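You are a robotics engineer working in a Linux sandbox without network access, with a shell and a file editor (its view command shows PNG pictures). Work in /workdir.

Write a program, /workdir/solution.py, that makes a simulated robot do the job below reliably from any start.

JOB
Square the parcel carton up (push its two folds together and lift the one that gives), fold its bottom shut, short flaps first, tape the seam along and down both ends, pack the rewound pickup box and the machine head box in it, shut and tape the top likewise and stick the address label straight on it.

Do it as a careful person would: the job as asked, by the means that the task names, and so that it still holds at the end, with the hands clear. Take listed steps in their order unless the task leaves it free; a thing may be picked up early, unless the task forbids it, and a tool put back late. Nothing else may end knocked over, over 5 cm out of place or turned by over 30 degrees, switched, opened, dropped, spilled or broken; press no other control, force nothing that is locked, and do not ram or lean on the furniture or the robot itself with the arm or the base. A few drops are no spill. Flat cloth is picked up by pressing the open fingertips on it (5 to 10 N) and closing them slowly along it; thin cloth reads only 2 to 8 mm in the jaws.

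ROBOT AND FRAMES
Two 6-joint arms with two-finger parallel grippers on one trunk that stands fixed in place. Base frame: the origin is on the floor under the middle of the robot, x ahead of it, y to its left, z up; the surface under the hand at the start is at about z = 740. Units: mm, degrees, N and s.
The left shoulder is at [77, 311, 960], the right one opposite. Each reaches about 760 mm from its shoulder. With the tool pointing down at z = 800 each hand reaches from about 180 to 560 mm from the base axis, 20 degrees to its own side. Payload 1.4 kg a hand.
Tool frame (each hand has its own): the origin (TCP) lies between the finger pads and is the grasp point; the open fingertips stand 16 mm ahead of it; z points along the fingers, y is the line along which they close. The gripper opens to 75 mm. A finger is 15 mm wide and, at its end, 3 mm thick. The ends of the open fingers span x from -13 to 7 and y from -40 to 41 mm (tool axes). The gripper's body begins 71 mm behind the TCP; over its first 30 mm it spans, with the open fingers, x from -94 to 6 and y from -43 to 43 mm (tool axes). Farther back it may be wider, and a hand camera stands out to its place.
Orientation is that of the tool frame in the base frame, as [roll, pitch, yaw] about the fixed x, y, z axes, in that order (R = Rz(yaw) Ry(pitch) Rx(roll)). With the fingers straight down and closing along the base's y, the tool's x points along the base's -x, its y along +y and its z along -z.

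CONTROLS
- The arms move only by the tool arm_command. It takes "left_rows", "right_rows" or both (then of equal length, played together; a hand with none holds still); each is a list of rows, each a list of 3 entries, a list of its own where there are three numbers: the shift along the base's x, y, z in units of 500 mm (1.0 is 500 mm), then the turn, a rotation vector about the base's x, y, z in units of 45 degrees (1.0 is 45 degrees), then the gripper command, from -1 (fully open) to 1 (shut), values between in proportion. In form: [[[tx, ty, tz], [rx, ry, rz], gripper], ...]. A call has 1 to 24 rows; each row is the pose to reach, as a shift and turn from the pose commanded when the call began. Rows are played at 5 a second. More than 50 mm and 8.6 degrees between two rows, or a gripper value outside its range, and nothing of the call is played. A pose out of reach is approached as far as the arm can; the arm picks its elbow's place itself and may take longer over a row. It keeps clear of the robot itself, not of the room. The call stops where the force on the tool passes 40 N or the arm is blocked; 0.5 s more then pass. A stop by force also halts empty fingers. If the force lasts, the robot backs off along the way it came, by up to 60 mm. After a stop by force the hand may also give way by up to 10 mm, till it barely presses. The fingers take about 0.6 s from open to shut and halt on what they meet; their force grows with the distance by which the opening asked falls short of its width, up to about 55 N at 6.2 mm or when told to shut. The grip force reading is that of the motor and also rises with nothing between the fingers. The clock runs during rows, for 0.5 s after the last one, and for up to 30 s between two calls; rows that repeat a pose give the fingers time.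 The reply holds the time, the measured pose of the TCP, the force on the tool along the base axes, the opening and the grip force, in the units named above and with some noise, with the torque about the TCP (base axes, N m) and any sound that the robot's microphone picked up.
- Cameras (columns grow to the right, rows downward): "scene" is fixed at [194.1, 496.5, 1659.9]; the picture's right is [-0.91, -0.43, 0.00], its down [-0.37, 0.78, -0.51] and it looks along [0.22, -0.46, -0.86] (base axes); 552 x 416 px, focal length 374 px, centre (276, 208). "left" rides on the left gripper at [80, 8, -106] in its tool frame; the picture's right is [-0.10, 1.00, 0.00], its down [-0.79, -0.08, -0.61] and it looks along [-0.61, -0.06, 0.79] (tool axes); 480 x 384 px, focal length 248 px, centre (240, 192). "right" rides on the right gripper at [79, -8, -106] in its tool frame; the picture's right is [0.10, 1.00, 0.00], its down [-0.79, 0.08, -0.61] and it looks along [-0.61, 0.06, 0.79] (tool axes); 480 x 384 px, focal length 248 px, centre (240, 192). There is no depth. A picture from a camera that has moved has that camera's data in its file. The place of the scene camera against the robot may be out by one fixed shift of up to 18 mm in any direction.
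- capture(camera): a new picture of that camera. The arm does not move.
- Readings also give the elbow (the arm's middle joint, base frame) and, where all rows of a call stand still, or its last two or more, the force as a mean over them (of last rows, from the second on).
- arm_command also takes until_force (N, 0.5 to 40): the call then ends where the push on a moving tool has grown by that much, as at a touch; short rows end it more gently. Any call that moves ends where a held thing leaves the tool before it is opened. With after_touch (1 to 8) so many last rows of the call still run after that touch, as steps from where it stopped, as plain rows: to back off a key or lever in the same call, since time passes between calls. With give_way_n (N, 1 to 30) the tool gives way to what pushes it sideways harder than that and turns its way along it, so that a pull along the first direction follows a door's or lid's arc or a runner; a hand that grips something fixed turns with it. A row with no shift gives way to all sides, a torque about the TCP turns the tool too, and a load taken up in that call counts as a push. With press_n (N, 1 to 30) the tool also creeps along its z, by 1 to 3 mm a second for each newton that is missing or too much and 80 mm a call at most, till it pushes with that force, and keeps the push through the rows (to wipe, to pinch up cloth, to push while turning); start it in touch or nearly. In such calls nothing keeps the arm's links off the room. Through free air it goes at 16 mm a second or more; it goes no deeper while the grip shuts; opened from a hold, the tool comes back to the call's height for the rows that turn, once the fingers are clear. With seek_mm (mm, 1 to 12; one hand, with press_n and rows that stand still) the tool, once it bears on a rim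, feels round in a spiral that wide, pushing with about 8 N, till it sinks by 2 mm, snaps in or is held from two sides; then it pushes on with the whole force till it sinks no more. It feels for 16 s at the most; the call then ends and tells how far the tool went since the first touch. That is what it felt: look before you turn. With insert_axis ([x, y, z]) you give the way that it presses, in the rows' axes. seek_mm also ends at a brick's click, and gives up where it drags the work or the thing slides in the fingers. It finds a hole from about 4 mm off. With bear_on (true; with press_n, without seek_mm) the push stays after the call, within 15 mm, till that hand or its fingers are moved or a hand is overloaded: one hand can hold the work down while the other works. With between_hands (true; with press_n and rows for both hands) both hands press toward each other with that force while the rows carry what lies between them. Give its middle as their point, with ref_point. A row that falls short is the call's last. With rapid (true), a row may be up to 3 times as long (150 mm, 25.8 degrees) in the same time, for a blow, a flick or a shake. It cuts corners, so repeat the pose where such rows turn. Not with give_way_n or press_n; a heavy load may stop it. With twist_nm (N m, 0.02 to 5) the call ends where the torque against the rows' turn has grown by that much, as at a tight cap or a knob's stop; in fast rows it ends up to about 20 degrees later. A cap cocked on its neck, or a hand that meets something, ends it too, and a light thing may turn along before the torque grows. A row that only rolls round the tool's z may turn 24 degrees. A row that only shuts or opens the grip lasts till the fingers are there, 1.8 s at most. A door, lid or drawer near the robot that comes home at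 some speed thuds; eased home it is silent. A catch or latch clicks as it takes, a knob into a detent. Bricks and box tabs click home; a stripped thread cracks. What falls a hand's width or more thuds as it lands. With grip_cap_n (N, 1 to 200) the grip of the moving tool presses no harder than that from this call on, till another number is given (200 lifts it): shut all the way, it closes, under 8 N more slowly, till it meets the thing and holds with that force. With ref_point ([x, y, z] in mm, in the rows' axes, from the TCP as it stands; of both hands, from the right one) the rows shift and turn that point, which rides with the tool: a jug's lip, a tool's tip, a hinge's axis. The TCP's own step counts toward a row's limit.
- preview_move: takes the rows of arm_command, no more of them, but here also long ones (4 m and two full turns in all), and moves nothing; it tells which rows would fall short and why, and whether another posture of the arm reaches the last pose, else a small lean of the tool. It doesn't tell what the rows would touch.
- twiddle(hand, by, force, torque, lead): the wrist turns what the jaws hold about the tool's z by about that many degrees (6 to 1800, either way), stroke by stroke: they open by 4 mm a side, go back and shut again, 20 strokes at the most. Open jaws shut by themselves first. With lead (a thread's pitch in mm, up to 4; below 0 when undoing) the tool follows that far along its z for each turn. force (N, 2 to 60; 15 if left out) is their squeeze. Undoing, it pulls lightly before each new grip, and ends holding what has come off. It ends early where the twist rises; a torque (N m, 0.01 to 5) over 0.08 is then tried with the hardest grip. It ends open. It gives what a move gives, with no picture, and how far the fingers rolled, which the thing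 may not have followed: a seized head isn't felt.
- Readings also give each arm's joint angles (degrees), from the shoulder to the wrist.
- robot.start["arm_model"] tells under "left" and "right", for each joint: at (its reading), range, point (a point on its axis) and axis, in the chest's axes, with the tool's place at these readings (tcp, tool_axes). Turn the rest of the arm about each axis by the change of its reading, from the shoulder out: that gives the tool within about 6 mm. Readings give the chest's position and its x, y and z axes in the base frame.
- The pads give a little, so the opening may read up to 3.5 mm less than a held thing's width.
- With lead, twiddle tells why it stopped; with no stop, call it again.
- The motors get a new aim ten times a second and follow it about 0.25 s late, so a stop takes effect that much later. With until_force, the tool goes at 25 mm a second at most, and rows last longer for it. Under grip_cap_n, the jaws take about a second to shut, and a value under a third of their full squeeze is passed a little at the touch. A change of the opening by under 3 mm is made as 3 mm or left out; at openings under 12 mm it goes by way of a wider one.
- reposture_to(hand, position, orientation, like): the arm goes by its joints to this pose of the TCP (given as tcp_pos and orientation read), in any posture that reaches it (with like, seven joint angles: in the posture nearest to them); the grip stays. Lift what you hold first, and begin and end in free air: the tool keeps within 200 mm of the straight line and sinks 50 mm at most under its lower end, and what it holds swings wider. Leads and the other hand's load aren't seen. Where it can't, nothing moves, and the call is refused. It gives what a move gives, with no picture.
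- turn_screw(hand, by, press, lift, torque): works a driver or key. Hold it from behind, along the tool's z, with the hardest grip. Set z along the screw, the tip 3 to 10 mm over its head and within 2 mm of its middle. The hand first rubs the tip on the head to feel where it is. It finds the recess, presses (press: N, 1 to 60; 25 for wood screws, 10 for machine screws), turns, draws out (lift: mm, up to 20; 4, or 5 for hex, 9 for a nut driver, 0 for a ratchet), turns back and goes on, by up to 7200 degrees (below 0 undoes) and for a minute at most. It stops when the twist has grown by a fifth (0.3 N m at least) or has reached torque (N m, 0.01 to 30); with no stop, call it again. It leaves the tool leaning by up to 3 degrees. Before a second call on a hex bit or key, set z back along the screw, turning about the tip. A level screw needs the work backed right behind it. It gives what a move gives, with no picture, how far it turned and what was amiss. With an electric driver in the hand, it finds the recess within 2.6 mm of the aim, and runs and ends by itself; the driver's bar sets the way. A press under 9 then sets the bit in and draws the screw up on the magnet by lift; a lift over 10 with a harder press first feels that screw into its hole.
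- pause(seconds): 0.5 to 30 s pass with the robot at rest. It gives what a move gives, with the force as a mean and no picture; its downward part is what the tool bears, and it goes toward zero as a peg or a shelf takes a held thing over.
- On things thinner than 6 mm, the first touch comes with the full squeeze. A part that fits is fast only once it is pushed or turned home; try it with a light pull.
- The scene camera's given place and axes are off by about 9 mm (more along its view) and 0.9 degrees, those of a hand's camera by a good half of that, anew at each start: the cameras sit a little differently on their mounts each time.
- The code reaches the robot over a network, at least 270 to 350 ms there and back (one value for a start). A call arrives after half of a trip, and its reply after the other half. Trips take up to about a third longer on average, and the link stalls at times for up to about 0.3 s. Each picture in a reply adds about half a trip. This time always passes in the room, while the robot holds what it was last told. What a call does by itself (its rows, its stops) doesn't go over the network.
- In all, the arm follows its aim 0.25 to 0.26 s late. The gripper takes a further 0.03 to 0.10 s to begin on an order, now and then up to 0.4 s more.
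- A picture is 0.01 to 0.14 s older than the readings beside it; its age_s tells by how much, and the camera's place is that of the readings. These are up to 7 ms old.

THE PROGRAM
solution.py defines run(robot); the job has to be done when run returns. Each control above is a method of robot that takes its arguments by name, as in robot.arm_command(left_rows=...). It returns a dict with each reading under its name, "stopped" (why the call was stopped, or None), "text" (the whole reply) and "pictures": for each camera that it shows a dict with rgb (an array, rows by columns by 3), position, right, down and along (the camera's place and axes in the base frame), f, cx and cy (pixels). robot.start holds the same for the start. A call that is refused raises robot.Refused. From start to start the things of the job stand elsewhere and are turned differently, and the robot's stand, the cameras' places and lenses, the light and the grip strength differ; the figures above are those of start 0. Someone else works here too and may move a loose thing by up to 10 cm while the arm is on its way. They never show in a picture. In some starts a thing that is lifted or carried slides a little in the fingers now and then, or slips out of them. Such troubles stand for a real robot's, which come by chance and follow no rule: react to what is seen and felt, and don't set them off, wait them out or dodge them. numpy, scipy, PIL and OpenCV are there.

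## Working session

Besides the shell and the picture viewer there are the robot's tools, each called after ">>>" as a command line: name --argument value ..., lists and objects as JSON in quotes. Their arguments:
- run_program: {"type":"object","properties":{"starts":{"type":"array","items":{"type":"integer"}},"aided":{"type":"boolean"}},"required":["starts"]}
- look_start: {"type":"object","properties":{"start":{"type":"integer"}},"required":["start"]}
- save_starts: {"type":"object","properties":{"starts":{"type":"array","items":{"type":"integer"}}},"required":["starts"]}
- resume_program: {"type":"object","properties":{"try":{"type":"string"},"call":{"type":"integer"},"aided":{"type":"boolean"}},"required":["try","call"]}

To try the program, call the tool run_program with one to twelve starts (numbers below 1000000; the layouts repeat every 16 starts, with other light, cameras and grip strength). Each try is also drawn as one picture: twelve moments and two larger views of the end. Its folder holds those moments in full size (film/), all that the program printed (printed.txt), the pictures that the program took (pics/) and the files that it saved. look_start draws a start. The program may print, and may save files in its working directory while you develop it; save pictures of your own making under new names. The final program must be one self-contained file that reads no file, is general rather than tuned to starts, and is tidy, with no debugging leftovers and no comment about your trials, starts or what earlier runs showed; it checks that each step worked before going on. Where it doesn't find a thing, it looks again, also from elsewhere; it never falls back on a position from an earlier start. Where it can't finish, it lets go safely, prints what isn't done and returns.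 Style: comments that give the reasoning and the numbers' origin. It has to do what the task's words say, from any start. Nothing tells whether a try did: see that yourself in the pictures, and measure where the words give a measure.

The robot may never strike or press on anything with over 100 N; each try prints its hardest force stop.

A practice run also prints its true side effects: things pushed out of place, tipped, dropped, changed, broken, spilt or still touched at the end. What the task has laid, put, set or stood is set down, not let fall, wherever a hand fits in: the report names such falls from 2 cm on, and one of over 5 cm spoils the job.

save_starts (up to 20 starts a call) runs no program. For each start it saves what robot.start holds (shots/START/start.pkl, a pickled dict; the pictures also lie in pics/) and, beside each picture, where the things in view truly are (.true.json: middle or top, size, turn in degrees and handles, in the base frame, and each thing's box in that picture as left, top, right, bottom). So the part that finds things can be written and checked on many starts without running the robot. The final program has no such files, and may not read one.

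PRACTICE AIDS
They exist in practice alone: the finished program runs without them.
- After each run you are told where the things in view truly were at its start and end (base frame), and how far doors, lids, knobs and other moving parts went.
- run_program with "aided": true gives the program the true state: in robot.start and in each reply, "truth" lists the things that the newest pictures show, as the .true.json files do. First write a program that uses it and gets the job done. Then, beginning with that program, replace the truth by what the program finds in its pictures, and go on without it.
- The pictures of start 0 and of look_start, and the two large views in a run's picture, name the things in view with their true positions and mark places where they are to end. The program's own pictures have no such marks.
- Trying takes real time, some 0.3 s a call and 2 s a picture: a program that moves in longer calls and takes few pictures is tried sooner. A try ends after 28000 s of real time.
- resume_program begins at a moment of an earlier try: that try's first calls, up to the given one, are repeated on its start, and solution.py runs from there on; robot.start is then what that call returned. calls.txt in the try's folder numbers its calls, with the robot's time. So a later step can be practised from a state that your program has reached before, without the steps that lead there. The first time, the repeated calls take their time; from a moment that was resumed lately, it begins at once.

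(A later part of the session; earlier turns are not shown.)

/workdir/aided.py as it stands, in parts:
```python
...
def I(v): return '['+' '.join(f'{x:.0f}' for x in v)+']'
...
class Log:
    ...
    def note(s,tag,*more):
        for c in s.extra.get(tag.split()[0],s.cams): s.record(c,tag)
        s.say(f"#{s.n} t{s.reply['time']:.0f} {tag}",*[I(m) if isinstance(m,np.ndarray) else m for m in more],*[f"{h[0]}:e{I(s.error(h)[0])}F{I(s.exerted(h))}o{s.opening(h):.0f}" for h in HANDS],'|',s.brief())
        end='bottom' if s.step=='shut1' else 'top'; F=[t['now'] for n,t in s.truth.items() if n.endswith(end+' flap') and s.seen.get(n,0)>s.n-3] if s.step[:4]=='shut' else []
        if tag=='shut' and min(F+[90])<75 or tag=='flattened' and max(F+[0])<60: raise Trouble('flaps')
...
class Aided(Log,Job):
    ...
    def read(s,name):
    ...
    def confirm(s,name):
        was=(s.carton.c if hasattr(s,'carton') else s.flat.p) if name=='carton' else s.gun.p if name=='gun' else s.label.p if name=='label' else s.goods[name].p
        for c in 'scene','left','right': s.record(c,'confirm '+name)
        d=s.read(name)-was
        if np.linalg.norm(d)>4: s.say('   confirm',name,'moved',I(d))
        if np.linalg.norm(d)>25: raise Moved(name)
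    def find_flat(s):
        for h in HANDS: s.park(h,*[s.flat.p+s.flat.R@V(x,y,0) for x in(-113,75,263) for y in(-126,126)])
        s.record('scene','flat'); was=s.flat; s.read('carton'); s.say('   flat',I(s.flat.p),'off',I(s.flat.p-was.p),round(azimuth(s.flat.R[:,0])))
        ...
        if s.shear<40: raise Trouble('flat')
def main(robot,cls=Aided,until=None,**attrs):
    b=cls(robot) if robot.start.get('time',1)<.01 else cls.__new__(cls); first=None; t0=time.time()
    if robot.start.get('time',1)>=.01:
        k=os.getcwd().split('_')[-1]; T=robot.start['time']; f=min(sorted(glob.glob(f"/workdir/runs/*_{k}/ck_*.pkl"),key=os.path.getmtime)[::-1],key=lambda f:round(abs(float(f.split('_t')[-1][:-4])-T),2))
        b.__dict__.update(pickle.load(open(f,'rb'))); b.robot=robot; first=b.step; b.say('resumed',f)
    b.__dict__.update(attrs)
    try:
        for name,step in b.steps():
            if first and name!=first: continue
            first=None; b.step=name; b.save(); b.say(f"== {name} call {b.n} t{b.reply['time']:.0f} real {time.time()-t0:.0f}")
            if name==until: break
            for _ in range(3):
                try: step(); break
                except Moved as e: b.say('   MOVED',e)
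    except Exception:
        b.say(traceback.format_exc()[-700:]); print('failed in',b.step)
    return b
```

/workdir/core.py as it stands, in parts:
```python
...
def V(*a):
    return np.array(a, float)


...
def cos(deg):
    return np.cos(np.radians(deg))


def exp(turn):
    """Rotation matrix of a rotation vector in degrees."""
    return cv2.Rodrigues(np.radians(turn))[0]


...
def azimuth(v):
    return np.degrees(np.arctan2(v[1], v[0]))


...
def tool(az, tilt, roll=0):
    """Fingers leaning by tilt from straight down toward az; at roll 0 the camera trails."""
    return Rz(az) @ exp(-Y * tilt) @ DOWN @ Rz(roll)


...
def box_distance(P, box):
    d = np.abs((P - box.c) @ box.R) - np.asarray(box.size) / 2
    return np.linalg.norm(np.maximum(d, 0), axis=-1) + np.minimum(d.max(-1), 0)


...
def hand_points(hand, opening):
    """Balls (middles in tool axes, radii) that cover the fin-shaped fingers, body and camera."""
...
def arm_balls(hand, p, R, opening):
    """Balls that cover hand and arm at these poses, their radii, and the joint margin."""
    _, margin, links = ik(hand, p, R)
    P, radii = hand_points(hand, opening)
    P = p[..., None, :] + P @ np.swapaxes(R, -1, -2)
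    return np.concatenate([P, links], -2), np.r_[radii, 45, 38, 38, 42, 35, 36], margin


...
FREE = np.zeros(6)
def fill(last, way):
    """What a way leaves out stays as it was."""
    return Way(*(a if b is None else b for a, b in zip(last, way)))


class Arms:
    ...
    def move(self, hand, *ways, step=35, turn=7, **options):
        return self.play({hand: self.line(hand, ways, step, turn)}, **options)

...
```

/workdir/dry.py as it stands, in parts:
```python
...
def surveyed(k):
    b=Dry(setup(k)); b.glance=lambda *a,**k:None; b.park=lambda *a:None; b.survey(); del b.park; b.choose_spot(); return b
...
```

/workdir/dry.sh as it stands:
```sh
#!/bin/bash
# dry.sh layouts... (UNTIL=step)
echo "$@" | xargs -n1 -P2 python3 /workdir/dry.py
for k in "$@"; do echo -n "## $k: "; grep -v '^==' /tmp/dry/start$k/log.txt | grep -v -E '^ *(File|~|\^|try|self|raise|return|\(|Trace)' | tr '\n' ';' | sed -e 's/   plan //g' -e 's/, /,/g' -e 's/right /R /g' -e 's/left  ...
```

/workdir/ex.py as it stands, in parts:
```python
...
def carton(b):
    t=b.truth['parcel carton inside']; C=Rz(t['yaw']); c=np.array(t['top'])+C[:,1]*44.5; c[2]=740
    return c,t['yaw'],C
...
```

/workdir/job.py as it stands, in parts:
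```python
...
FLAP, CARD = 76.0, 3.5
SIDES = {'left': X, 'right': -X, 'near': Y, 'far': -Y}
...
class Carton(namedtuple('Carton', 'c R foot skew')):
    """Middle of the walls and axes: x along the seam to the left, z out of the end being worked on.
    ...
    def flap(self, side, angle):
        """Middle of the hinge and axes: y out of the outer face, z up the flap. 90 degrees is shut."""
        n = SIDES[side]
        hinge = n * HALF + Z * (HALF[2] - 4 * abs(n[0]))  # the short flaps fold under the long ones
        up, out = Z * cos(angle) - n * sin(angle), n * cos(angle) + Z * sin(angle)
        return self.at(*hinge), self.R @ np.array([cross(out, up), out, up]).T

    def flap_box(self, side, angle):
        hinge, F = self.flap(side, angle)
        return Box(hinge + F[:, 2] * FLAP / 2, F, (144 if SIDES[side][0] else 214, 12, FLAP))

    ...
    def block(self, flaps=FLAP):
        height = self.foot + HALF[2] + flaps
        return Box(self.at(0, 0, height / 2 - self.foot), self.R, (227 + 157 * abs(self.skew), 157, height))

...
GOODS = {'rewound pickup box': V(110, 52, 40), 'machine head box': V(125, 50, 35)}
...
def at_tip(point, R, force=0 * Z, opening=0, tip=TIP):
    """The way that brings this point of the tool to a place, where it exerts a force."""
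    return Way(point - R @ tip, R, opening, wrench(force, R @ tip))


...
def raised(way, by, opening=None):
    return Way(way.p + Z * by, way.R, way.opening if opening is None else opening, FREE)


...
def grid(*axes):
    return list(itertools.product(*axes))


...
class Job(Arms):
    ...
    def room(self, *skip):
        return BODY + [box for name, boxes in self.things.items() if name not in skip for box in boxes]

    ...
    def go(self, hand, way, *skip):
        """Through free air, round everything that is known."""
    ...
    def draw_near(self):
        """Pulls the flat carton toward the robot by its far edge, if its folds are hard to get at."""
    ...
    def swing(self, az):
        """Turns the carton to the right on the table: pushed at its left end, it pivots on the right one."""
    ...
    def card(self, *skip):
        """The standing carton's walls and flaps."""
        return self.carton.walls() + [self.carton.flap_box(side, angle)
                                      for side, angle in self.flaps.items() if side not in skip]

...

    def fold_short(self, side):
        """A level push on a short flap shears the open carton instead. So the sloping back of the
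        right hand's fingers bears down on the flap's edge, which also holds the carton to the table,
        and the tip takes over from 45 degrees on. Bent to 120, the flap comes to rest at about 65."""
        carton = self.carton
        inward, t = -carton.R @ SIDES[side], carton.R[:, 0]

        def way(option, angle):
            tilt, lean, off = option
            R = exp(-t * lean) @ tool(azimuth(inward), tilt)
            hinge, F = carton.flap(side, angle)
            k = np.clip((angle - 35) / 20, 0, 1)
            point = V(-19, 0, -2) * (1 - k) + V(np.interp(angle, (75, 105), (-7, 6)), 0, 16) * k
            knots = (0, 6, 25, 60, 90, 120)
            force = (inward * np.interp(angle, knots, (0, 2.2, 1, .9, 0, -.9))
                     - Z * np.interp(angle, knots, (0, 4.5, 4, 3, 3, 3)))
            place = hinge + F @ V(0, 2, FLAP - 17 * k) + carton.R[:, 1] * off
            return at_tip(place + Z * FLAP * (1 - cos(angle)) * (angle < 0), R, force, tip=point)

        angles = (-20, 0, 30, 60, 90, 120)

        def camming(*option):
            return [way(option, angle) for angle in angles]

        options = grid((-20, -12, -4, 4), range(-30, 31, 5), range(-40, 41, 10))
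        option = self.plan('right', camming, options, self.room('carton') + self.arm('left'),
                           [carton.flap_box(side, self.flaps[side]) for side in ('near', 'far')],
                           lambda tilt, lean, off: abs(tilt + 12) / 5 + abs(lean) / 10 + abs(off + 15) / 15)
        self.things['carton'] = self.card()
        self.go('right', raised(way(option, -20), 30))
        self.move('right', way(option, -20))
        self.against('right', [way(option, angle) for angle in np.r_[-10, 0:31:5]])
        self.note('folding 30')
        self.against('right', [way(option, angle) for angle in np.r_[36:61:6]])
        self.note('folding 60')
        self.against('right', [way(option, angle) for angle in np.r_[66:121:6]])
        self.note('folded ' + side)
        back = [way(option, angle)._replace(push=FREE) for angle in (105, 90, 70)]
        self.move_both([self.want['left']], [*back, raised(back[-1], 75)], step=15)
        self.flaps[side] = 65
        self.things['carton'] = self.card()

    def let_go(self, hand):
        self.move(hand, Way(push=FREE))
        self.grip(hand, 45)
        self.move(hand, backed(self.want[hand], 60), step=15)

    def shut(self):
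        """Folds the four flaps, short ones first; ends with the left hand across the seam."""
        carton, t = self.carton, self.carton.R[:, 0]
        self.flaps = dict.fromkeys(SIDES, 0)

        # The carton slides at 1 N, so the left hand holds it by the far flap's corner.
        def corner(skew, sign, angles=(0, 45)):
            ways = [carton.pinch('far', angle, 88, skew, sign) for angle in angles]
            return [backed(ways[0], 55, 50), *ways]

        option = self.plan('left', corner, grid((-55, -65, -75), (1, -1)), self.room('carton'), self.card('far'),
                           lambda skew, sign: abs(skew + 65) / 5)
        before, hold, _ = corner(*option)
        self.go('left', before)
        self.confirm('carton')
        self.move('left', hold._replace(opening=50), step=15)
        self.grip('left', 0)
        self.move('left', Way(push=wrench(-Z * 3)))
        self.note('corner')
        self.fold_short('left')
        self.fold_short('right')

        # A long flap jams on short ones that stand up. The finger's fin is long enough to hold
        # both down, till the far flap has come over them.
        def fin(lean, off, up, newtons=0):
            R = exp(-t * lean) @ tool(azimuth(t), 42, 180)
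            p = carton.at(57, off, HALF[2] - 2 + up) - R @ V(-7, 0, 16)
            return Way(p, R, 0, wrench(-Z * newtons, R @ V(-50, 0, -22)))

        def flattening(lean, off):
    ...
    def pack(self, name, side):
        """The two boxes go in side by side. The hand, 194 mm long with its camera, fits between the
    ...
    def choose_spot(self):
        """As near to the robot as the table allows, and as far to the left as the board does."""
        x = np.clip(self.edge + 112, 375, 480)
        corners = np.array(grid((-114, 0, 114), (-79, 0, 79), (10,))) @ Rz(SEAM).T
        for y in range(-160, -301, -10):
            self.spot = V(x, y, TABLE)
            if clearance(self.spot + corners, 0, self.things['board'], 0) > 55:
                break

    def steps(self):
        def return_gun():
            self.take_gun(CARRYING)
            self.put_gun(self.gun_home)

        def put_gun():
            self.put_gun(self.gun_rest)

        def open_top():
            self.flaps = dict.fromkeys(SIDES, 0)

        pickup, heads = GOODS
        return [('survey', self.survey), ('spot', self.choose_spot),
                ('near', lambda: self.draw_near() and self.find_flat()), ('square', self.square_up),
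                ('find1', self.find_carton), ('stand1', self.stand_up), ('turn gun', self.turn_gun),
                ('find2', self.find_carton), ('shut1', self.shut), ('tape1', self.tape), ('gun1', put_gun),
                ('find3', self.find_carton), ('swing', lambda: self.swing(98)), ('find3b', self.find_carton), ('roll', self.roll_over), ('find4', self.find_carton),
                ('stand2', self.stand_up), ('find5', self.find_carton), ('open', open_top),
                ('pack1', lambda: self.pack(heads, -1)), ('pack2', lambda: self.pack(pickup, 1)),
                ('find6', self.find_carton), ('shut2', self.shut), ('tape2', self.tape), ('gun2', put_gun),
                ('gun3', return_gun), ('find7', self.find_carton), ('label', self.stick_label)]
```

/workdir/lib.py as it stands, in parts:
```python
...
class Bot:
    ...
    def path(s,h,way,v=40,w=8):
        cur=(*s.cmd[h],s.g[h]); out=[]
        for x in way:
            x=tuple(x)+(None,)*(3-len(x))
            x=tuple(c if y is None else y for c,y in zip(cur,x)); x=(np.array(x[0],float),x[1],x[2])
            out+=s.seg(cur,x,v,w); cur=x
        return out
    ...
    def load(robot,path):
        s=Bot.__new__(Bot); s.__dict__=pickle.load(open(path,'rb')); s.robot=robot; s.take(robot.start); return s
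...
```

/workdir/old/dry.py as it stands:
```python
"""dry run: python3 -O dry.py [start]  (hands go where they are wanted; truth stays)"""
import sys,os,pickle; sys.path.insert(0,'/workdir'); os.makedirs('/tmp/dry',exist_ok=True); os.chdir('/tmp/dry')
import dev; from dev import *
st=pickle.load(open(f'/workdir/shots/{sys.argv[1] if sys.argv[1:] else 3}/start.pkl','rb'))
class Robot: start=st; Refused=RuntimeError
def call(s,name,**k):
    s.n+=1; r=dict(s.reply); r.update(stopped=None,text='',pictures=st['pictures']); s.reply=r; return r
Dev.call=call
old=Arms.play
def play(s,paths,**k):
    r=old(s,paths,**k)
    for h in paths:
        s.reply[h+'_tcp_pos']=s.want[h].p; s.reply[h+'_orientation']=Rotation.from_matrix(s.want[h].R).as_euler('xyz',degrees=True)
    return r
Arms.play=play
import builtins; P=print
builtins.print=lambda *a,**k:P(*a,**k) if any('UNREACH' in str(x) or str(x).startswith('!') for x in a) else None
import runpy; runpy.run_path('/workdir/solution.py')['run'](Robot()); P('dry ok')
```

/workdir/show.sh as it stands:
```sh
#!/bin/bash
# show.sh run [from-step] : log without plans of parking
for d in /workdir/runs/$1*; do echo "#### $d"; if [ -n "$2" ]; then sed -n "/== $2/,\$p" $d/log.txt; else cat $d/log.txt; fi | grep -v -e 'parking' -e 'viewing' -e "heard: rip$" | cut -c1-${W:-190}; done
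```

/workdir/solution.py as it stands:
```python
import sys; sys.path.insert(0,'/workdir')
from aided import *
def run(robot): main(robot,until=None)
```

```bash
cd /workdir; grep -A0 UNREACH /tmp/dry/start{3,9}/log.txt | cut -d: -f2; cat > t.py <<'E'
from dry import *
b=surveyed(3); b.carton=Carton(V(375,-160,866.5),Rz(128),ON_FLAPS,.1); b.things['carton']=[b.carton.block()]
def plan(hand,path,options,boxes,touched=(),cost=None,held=None):
    o=Job.plan(b,hand,path,options,boxes,touched,cost,held); ways=path(*o); print(path.__name__,o)
    for k,w in enumerate(ways):
        P,r,m=arm_balls(hand,w.p,w.R,w.opening); palm=np.r_[hand_points(hand,0)[0][:,2]<-30,[True]*6]
        near=touched[k] if touched and isinstance(touched[0],list) else touched
        d=[(box_distance(P,x)-r) for x in boxes]; i=np.argmin([x.min() for x in d]); j=d[i].argmin()
        e=[(box_distance(P,x)-r+1e3*~palm) for x in near]; ii=np.argmin([x.min() for x in e]); jj=e[ii].argmin()
        print('  ',k,'margin',m.round(),I(ik(hand,w.p,w.R)[0]),'box',i-len(boxes),round(d[i][j]),I((P[j]-w.p)@w.R),'touch',ii,round(e[ii][jj]),I((P[jj]-w.p)@w.R))
    return o
b.plan=plan; b.go=lambda h,w,*a:b.want.update({h:fill(b.want[h],w)}); b.play=lambda P,**k:[b.want.update({h:fill(b.want[h],w)}) for h in P for w in P[h]]
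b.fold_long=lambda *a:exit()
b.shut()
E
python3 t.py
```

```text
  UNREACHABLE right 10 11 [18 11 85 88 11 69] -0.0
--
  UNREACHABLE right 0 23 [17 10 84 87 10 57] 1.0
--
  UNREACHABLE right 2 3 [34 79 22 60 -29 -95] 1.0
  UNREACHABLE right 2 3 [34 85 14 63 -29 -95] -5.0
  UNREACHABLE right 0 1 [34 84 14 63 -29 -95] -0.0
  UNREACHABLE right 0 3 [34 84 14 63 -29 -95] -0.0
  UNREACHABLE right 1 4 [34 82 14 66 -29 -95] -2.0
--
  UNREACHABLE right 30 31 [-31 78 14 80 4 -26] 0.0
  UNREACHABLE right 4 5 [-30 84 14 73 4 -25] -4.0
  UNREACHABLE right 0 3 [-30 84 14 73 4 -25] -4.0
  UNREACHABLE right 3 4 [-30 81 14 77 4 -25] -6.0
  UNREACHABLE right 0 16 [-30 79 16 76 5 -29] 0.0
--
  UNREACHABLE right 19 20 [30 26 65 90 4 82] -2.0
  UNREACHABLE right 10 11 [16 35 49 98 4 68] -10.0
--
  UNREACHABLE right 0 23 [16 34 49 96 3 57] -8.0
  UNREACHABLE right 0 1 [9 29 79 37 -4 -115] 3.0
--
  UNREACHABLE right 29 30 [4 43 59 88 47 42] -0.0
  UNREACHABLE right 0 9 [4 43 61 86 47 42] 2.0
  UNREACHABLE right 6 7 [3 41 59 91 47 41] -3.0
--
  UNREACHABLE right 0 36 [3 39 61 89 46 38] -1.0
corner (-75, 1)
   0 margin 34.0 [-43 -7 141 -30 -8 2] box -13 105 [82 8 -108] touch 4 53 [-10 -39 -38]
   1 margin 43.0 [-45 7 132 -34 -7 2] box -11 129 [-73 -18 -317] touch 4 2 [10 -14 -38]
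   2 margin 39.0 [-62 15 136 -49 20 42] box -13 93 [-27 19 -236] touch 4 -4 [-30 0 -38]
camming (-12, 0, 40)
   0 margin 13.0 [37 5 100 75 12 89] box -7 19 [6 43 -71] touch 0 29 [-50 -14 -38]
   1 margin 12.0 [32 5 99 76 12 84] box -7 19 [6 43 -71] touch 0 30 [-50 -14 -38]
   2 margin 12.0 [25 7 99 76 12 77] box -7 37 [6 43 -85] touch 0 23 [-50 -14 -38]
   3 margin 15.0 [20 10 101 73 11 72] box -9 51 [6 43 -71] touch 0 13 [-92 -21 -60]
   4 margin 21.0 [17 12 105 67 11 69] box -7 53 [82 -8 -108] touch 0 0 [-90 -43 -71]
   5 margin 28.0 [17 14 110 60 11 69] box -7 54 [82 -8 -108] touch 0 0 [-44 -43 -71]
camming (-20, 25, -30)
   0 margin 5.0 [13 6 106 37 -8 -113] box -10 103 [-92 -21 -60] touch 1 44 [-50 -14 -38]
   1 margin 9.0 [17 4 108 37 -10 -109] box -10 80 [-92 -21 -60] touch 1 44 [-50 -14 -38]
   2 margin 14.0 [23 2 112 37 -13 -104] box -10 45 [-92 -21 -60] touch 1 40 [-50 -14 -38]
   3 margin 19.0 [29 1 119 32 -16 -99] box -10 20 [-90 -43 -71] touch 0 28 [6 43 -71]
   4 margin 22.0 [32 3 124 26 -17 -96] box -10 11 [-90 -43 -71] touch 0 21 [6 43 -85]
   5 margin 22.0 [32 7 128 18 -17 -96] box -10 10 [-90 -43 -71] touch 0 13 [-44 -0 -166]
flattening (20, 0)
   0 margin 11.0 [7 20 94 77 45 47] box -9 54 [6 3 15] touch 1 22 [-92 21 -60]
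   1 margin 19.0 [7 21 99 69 45 47] box -10 56 [-7 3 15] touch 1 3 [-90 43 -71]
   2 margin 28.0 [7 25 105 60 45 47] box -10 57 [6 43 -71] touch 1 0 [-81 40 -166]
```

```bash
cd /workdir; python3 - <<'E'
s=open('job.py').read()
a=s.index("    def fold_short(self"); b=s.index("    def let_go(")
s=s[:a]+'''    def fold_short(self, side):
        """A level push on a short flap slides or shears the open carton. So the sloping back of the
        right hand's fingers bears down on the flap's edge, which also holds the carton to the table,
        and the tip takes over from 45 degrees on. Bent to 120, the flap comes to rest at about 65."""
        def way(option, angle):
            tilt, yaw, lean, off = option
            axes = self.carton.R
            inward = -axes @ SIDES[side]
            R = exp(-axes[:, 0] * lean) @ tool(azimuth(inward) + yaw, tilt)
            hinge, F = self.carton.flap(side, angle)
            k = np.clip((angle - 35) / 20, 0, 1)
            point = V(-19, 0, -2) * (1 - k) + V(np.interp(angle, (75, 105), (-7, 6)), 0, 16) * k
            knots = (0, 6, 25, 60, 90, 120)
            force = (inward * np.interp(angle, knots, (0, 2, .8, .5, 0, -.6))
                     - Z * np.interp(angle, knots, (0, 5.5, 5, 3.5, 3, 3.5)))
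            place = hinge + F @ V(0, 2, FLAP - 17 * k) + axes[:, 1] * off
            return at_tip(place + Z * FLAP * (1 - cos(angle)) * (angle < 0), R, force, tip=point)

        def camming(*option):
            return [way(option, angle) for angle in (-20, 0, 30, 60, 90, 120)]

        def cost(tilt, yaw, lean, off):
            return abs(tilt + 14) / 3 + abs(yaw) / 8 + abs(lean) / 10 + abs(off) / 15

        options = grid((-22, -14, -6, 2), (-15, 0, 15), range(-30, 31, 6), range(-40, 41, 10))
        option = self.plan('right', camming, options, self.room('carton'),
                           [self.carton.flap_box(side, self.flaps[side]) for side in ('near', 'far')], cost)
        self.things['carton'] = self.card()
        self.go('right', way(option, -20))
        self.confirm('carton')
        self.move('right', *[way(option, angle) for angle in np.r_[-20, -10, 0:31:5]], step=8)
        self.note('folding 30')
        self.move('right', *[way(option, angle) for angle in np.r_[36:61:6]], step=8)
        self.note('folding 60')
        self.move('right', *[way(option, angle) for angle in np.r_[66:121:6]], step=8)
        self.note('folded ' + side)
        back = [way(option, angle)._replace(push=FREE) for angle in (105, 90, 70)]
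        self.move('right', *back, raised(back[-1], 35), step=15)
        self.flaps[side] = 65
        self.things['carton'] = self.card()

'''+s[b:]
s=s.replace('''        """Folds the four flaps, short ones first; ends with the left hand across the seam."""
        carton, t = self.carton, self.carton.R[:, 0]
        self.flaps = dict.fromkeys(SIDES, 0)
''','''        """Folds the long flaps over the short ones; ends with the left hand across the seam."""
        carton, t = self.carton, self.carton.R[:, 0]
''')
s=s.replace("""        self.fold_short('left')
        self.fold_short('right')
""","")
s=s.replace("option = self.plan('left', corner, grid((-55, -65, -75), (1, -1)), self.room('carton'), self.card('far'),","option = self.plan('left', corner, grid((-55, -65, -75), (1, -1)), self.room('carton'), [carton.flap_box('near', 0)],")
a=s.index("        pickup, heads = GOODS")
s=s[:a]+'''        def short(n):
            return [(f'open{n}', open_top), (f'left{n}', lambda: self.fold_short('left')), (f'findl{n}', self.find_carton),
                    (f'right{n}', lambda: self.fold_short('right')), (f'findr{n}', self.find_carton)]

        pickup, heads = GOODS
        return [('survey', self.survey), ('spot', self.choose_spot),
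                ('near', lambda: self.draw_near() and self.find_flat()), ('square', self.square_up),
                ('find1', self.find_carton), ('stand1', self.stand_up), ('turn gun', self.turn_gun),
                ('find2', self.find_carton), *short(1), ('shut1', self.shut), ('tape1', self.tape), ('gun1', put_gun),
                ('find3', self.find_carton), ('swing', lambda: self.swing(98)), ('find3b', self.find_carton),
                ('roll', self.roll_over), ('find4', self.find_carton),
                ('stand2', self.stand_up), ('find5', self.find_carton), ('open', open_top),
                ('pack1', lambda: self.pack(heads, -1)), ('pack2', lambda: self.pack(pickup, 1)),
                ('find6', self.find_carton), *short(2), ('shut2', self.shut), ('tape2', self.tape), ('gun2', put_gun),
                ('gun3', return_gun), ('find7', self.find_carton), ('label', self.stick_label)]
'''
s=s.replace("x = np.clip(self.edge + 112, 375, 480)","x = np.clip(self.edge + 102, 375, 480)")
open('job.py','w').write(s)
s=open('aided.py').read()
s=s.replace("b.__dict__.update(pickle.load(open(f,'rb')));","Carton.__new__.__defaults__=(0.,); b.__dict__.update(pickle.load(open(f,'rb')));")
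s=s.replace("s.step=='shut1'","s.step[-1]=='1'")
open('aided.py','w').write(s)
E
UNTIL=tape1 ./dry.sh 3 9;  sed -i "s/until=None/until='gun1'/" solution.py
```

```text
## 3: L pushing (30,0,-90,30) 25;R pushing (24,0,90,-10) 26;R stand (0,-15,-1,44,0) 10;R turning (-20,-80,30) 28;R camming (-14,0,6,0) 22;R camming (-14,-15,6,10) 19;L corner (-55,1) 18;R flattening (20,0) 4;R folding (0,40,60,0) 31;L folding (30,50,30,0) 27;

## 9: L pushing (24,-18,-90,-30) 22;R pushing (24,-12,90,-30) 22;R stand (0,-30,-1,20,8) 26;U;U;U;U;U;R turning (-40,20,50) 29;U;U;U;U;U;R camming (-14,0,12,-10) 21;R camming (-14,-15,12,0) 18;L corner (-55,1) 18;R flattening (25,0) 0;U;U;U;R folding (0,40,60,0) 31;U;L folding (60,50,60,0) 27;
```

>>> resume_program --try "runs/068_start3" --call 95 --aided true

```text
start 3: the program ran to its end; ended at 260 s after 55 calls; force stops 0; side effects: parcel back bottom is still touched; parcel right bottom is still touched; parcel left bottom is still touched; picture: runs/069_start3/film.png
truly, at the start (base frame, mm): parcel carton middle [375.0, -42.0, 742.0], turned -99.0 degrees; rewound pickup box middle [441.0, 300.0, 772.0], turned 10.0 degrees; parcel carton inside top [331.0, -35.0, 818.0], turned -99.0 degrees; machine head box middle [458.0, 211.0, 769.0], turned 10.0 degrees; address label middle [602.0, 283.0, 827.0], turned -80.0 degrees; parcel carton front bottom flap middle [288.0, -28.0, 742.0], turned to 0.0 degrees (shut 90.0, open 0.0); parcel carton left bottom flap middle [297.0, 6.0, 748.0], turned to 0.0 degrees (shut 90.0, open 0.0); parcel carton left wall middle [381.0, -7.0, 748.0], turned to 2.0 degrees (shut 90.0, open 0.0); parcel carton back bottom flap middle [264.0, -176.0, 751.0], turned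 to 0.0 degrees (shut 90.0, open 0.0); parcel carton back wall middle [352.0, -190.0, 751.0], turned to 178.0 degrees (shut 90.0, open 0.0); parcel carton front top flap middle [463.0, -56.0, 742.0], turned to 0.0 degrees (shut 90.0, open 0.0); parcel carton left top flap middle [465.0, -20.0, 748.0], turned to 0.0 degrees (shut 90.0, open 0.0); parcel carton back top flap middle [439.0, -204.0, 751.0], turned to 0.0 degrees (shut 90.0, open 0.0); olive work board middle [536.0, 271.0, 746.0], turned -80.0 degrees; label feeder middle [628.0, 288.0, 789.0], turned -80.0 degrees; red tape gun middle [434.0, -450.0, 769.0], turned -22.0 degrees
truly, at the end (base frame, mm): parcel carton middle [366.0, -148.0, 866.0], turned -49.0 degrees; rewound pickup box middle [441.0, 300.0, 772.0], turned 10.0 degrees; machine head box middle [458.0, 211.0, 769.0], turned 10.0 degrees; address label middle [602.0, 283.0, 827.0], turned -80.0 degrees; parcel carton left bottom flap middle [369.0, -37.0, 940.0], turned to 44.5 degrees (shut 90.0, open 0.0); parcel carton front bottom flap middle [366.0, -149.0, 955.0], turned to -1.4 degrees (shut 90.0, open 0.0); parcel carton back bottom flap middle [486.0, -53.0, 955.0], turned to 1.3 degrees (shut 90.0, open 0.0); parcel carton left wall middle [353.0, -16.0, 866.0], turned to 87.1 degrees (shut 90.0, open 0.0); parcel carton back wall middle [486.0, -52.0, 866.0], turned to 92.9 degrees (shut 90.0, open 0.0); parcel carton right bottom flap middle [488.0, -168.0, 945.0], turned to 32.3 degrees (shut 90.0, open 0.0); parcel carton left top flap middle [353.0, -17.0, 781.0], turned to 0.5 degrees (shut 90.0, open 0.0); parcel carton right wall middle [500.0, -184.0, 866.0], turned to 87.1 degrees (shut 90.0, open 0.0); parcel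 carton back top flap middle [483.0, -55.0, 778.0], turned to 6.1 degrees (shut 90.0, open 0.0); parcel carton front top flap middle [364.0, -151.0, 778.0], turned to -5.0 degrees (shut 90.0, open 0.0); parcel carton right top flap middle [500.0, -184.0, 781.0], turned to 0.0 degrees (shut 90.0, open 0.0); olive work board middle [536.0, 271.0, 746.0], turned -80.0 degrees
truly, parts that move: parcel carton front bottom flap turns from 90 (shut) to 0 (open) degrees: 0 at the start, -2.2 to 0.1 on the way, -1.4 at the end; parcel carton left bottom flap turns from 90 (shut) to 0 (open) degrees: 0 at the start, 0 to 66.7 on the way, 44.5 at the end; parcel carton left wall turns from 90 (shut) to 0 (open) degrees: 2 at the start, 2 to 88.7 on the way, 87.1 at the end; parcel carton back bottom flap turns from 90 (shut) to 0 (open) degrees: 0 at the start, -1.9 to 2.3 on the way, 1.3 at the end; parcel carton back wall turns from 90 (shut) to 0 (open) degrees: 178 at the start, 91.3 to 178 on the way, 92.9 at the end; parcel carton front top flap turns from 90 (shut) to 0 (open) degrees: 0 at the start, -5 to 1.9 on the way, -5 at the end; parcel carton left top flap turns from 90 (shut) to 0 (open) degrees: 0 at the start, 0 to 0.5 on the way, 0.5 at the end; parcel carton back top flap turns from 90 (shut) to 0 (open) degrees: 0 at the start, 0 to 6.1 on the way, 6.1 at the end
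failed in shut1
```

```bash
cd /workdir; ./show.sh 069 | head -100
```

```text
#### /workdir/runs/069_start3
resumed /workdir/runs/068_start3/ck_find2_95_t166.40.pkl
== find2 call 95 t166 real 0
   found [428 -103 866] az 133 off [53 57 0] shear 83.0 lW=83 in[422 -96 911] y-47 t90
== open1 call 100 t173 real 7
== left1 call 100 t173 real 7
   plan right camming (-14, 0, 12, -10) 22
#108 t188 folding 30 l:e[-1 -0 1]F[0 0 -1]o75 r:e[-8 5 3]F[1 -1 -5]o0 | lB=18 lW=83 in[422 -96 911] y-47 t90
#110 t191 folding 60 l:e[-1 -0 1]F[0 0 -1]o75 r:e[-3 2 5]F[1 0 -5]o0 | lB=46 lW=85 in[422 -96 911] y-47 t90
#112 t194 folded left l:e[-1 -0 1]F[0 0 -1]o75 r:e[-3 21 30]F[1 -1 -10]o0 | lB=67 lW=86 in[422 -96 911] y-47 t90
== findl1 call 113 t197 real 41
   found [457 -149 866] az 132 off [29 -46 0] shear 85.1 lB=34 lW=85 in[453 -144 911] y-48 t90
== right1 call 118 t205 real 50
   plan right camming (-14, -15, 12, 0) 18
#126 t219 folding 30 l:e[-1 -0 1]F[0 0 -1]o75 r:e[8 -5 3]F[-2 1 -4]o0 | lB=34 lW=85 rB=19 in[447 -138 911] y-48 t90
#128 t221 folding 60 l:e[-1 -0 1]F[0 0 -1]o75 r:e[7 -1 1]F[-1 1 -3]o0 | lB=34 lW=85 rB=50 in[447 -138 911] y-48 t90
#130 t225 folded right l:e[-1 -0 1]F[0 0 -1]o75 r:e[20 -7 28]F[0 0 -9]o0 | lB=34 lW=87 rB=64 in[429 -109 911] y-48 t90
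== findr1 call 131 t228 real 80
   found [408 -97 866] az 131 off [-49 52 0] shear 88.7 lB=34 lW=89 rB=32 in[407 -96 911] y-49 t90
== shut1 call 136 t235 real 91
   plan left corner (-75, 1) 28
#146 t251 corner l:e[-2 -1 -1]F[1 -0 -3]o3 r:e[2 -0 1]F[-0 0 -1]o75 | lB=34 lW=87 rB=32 in[419 -103 911] y-49 t90
   plan right flattening (20, 0) 5
#150 t259 flattened l:e[2 4 -2]F[0 -1 -3]o3 r:e[11 -3 50]F[-2 12 -15]o0 | bT=6 fT=-5 lB=44 lW=87 rB=32 in[424 -98 911] y-49 t90
Traceback (most recent call last):
  File "/workdir/aided.py", line 114, in main
    try: step(); break
         ~~~~^^
  File "/workdir/job.py", line 603, in shut
    self.note('flattened')
    ~~~~~~~~~^^^^^^^^^^^^^
  File "/workdir/aided.py", line 33, in note
    if tag=='shut' and min(F+[90])<75 or tag=='flattened' and max(F+[0])<60: raise Trouble('flaps')
                                                                             ^^^^^^^^^^^^^^^^^^^^^^
job.Trouble: flaps
```

```bash
cd /workdir; ls; wc -l *.py
```

```text
__pycache__
aided.py
core.py
dev.py
dry.py
dry.sh
ex.py
gun.py
job.py
kin.py
known
lay.py
lib.py
old
pics
recs.py
runs
scan.py
shots
show.sh
solution.py
sq.py
start0
sv.py
t.py
t2.py
t3.py
t4.py
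tab.py
tools.py
v
   118 aided.py
   411 core.py
    81 dev.py
    38 dry.py
   163 ex.py
    52 gun.py
   943 job.py
    61 kin.py
    21 lay.py
   153 lib.py
    17 recs.py
    29 scan.py
     3 solution.py
    45 sq.py
    15 sv.py
    14 t.py
    18 t2.py
    30 t3.py
    20 t4.py
    16 tab.py
    48 tools.py
  2296 total
```

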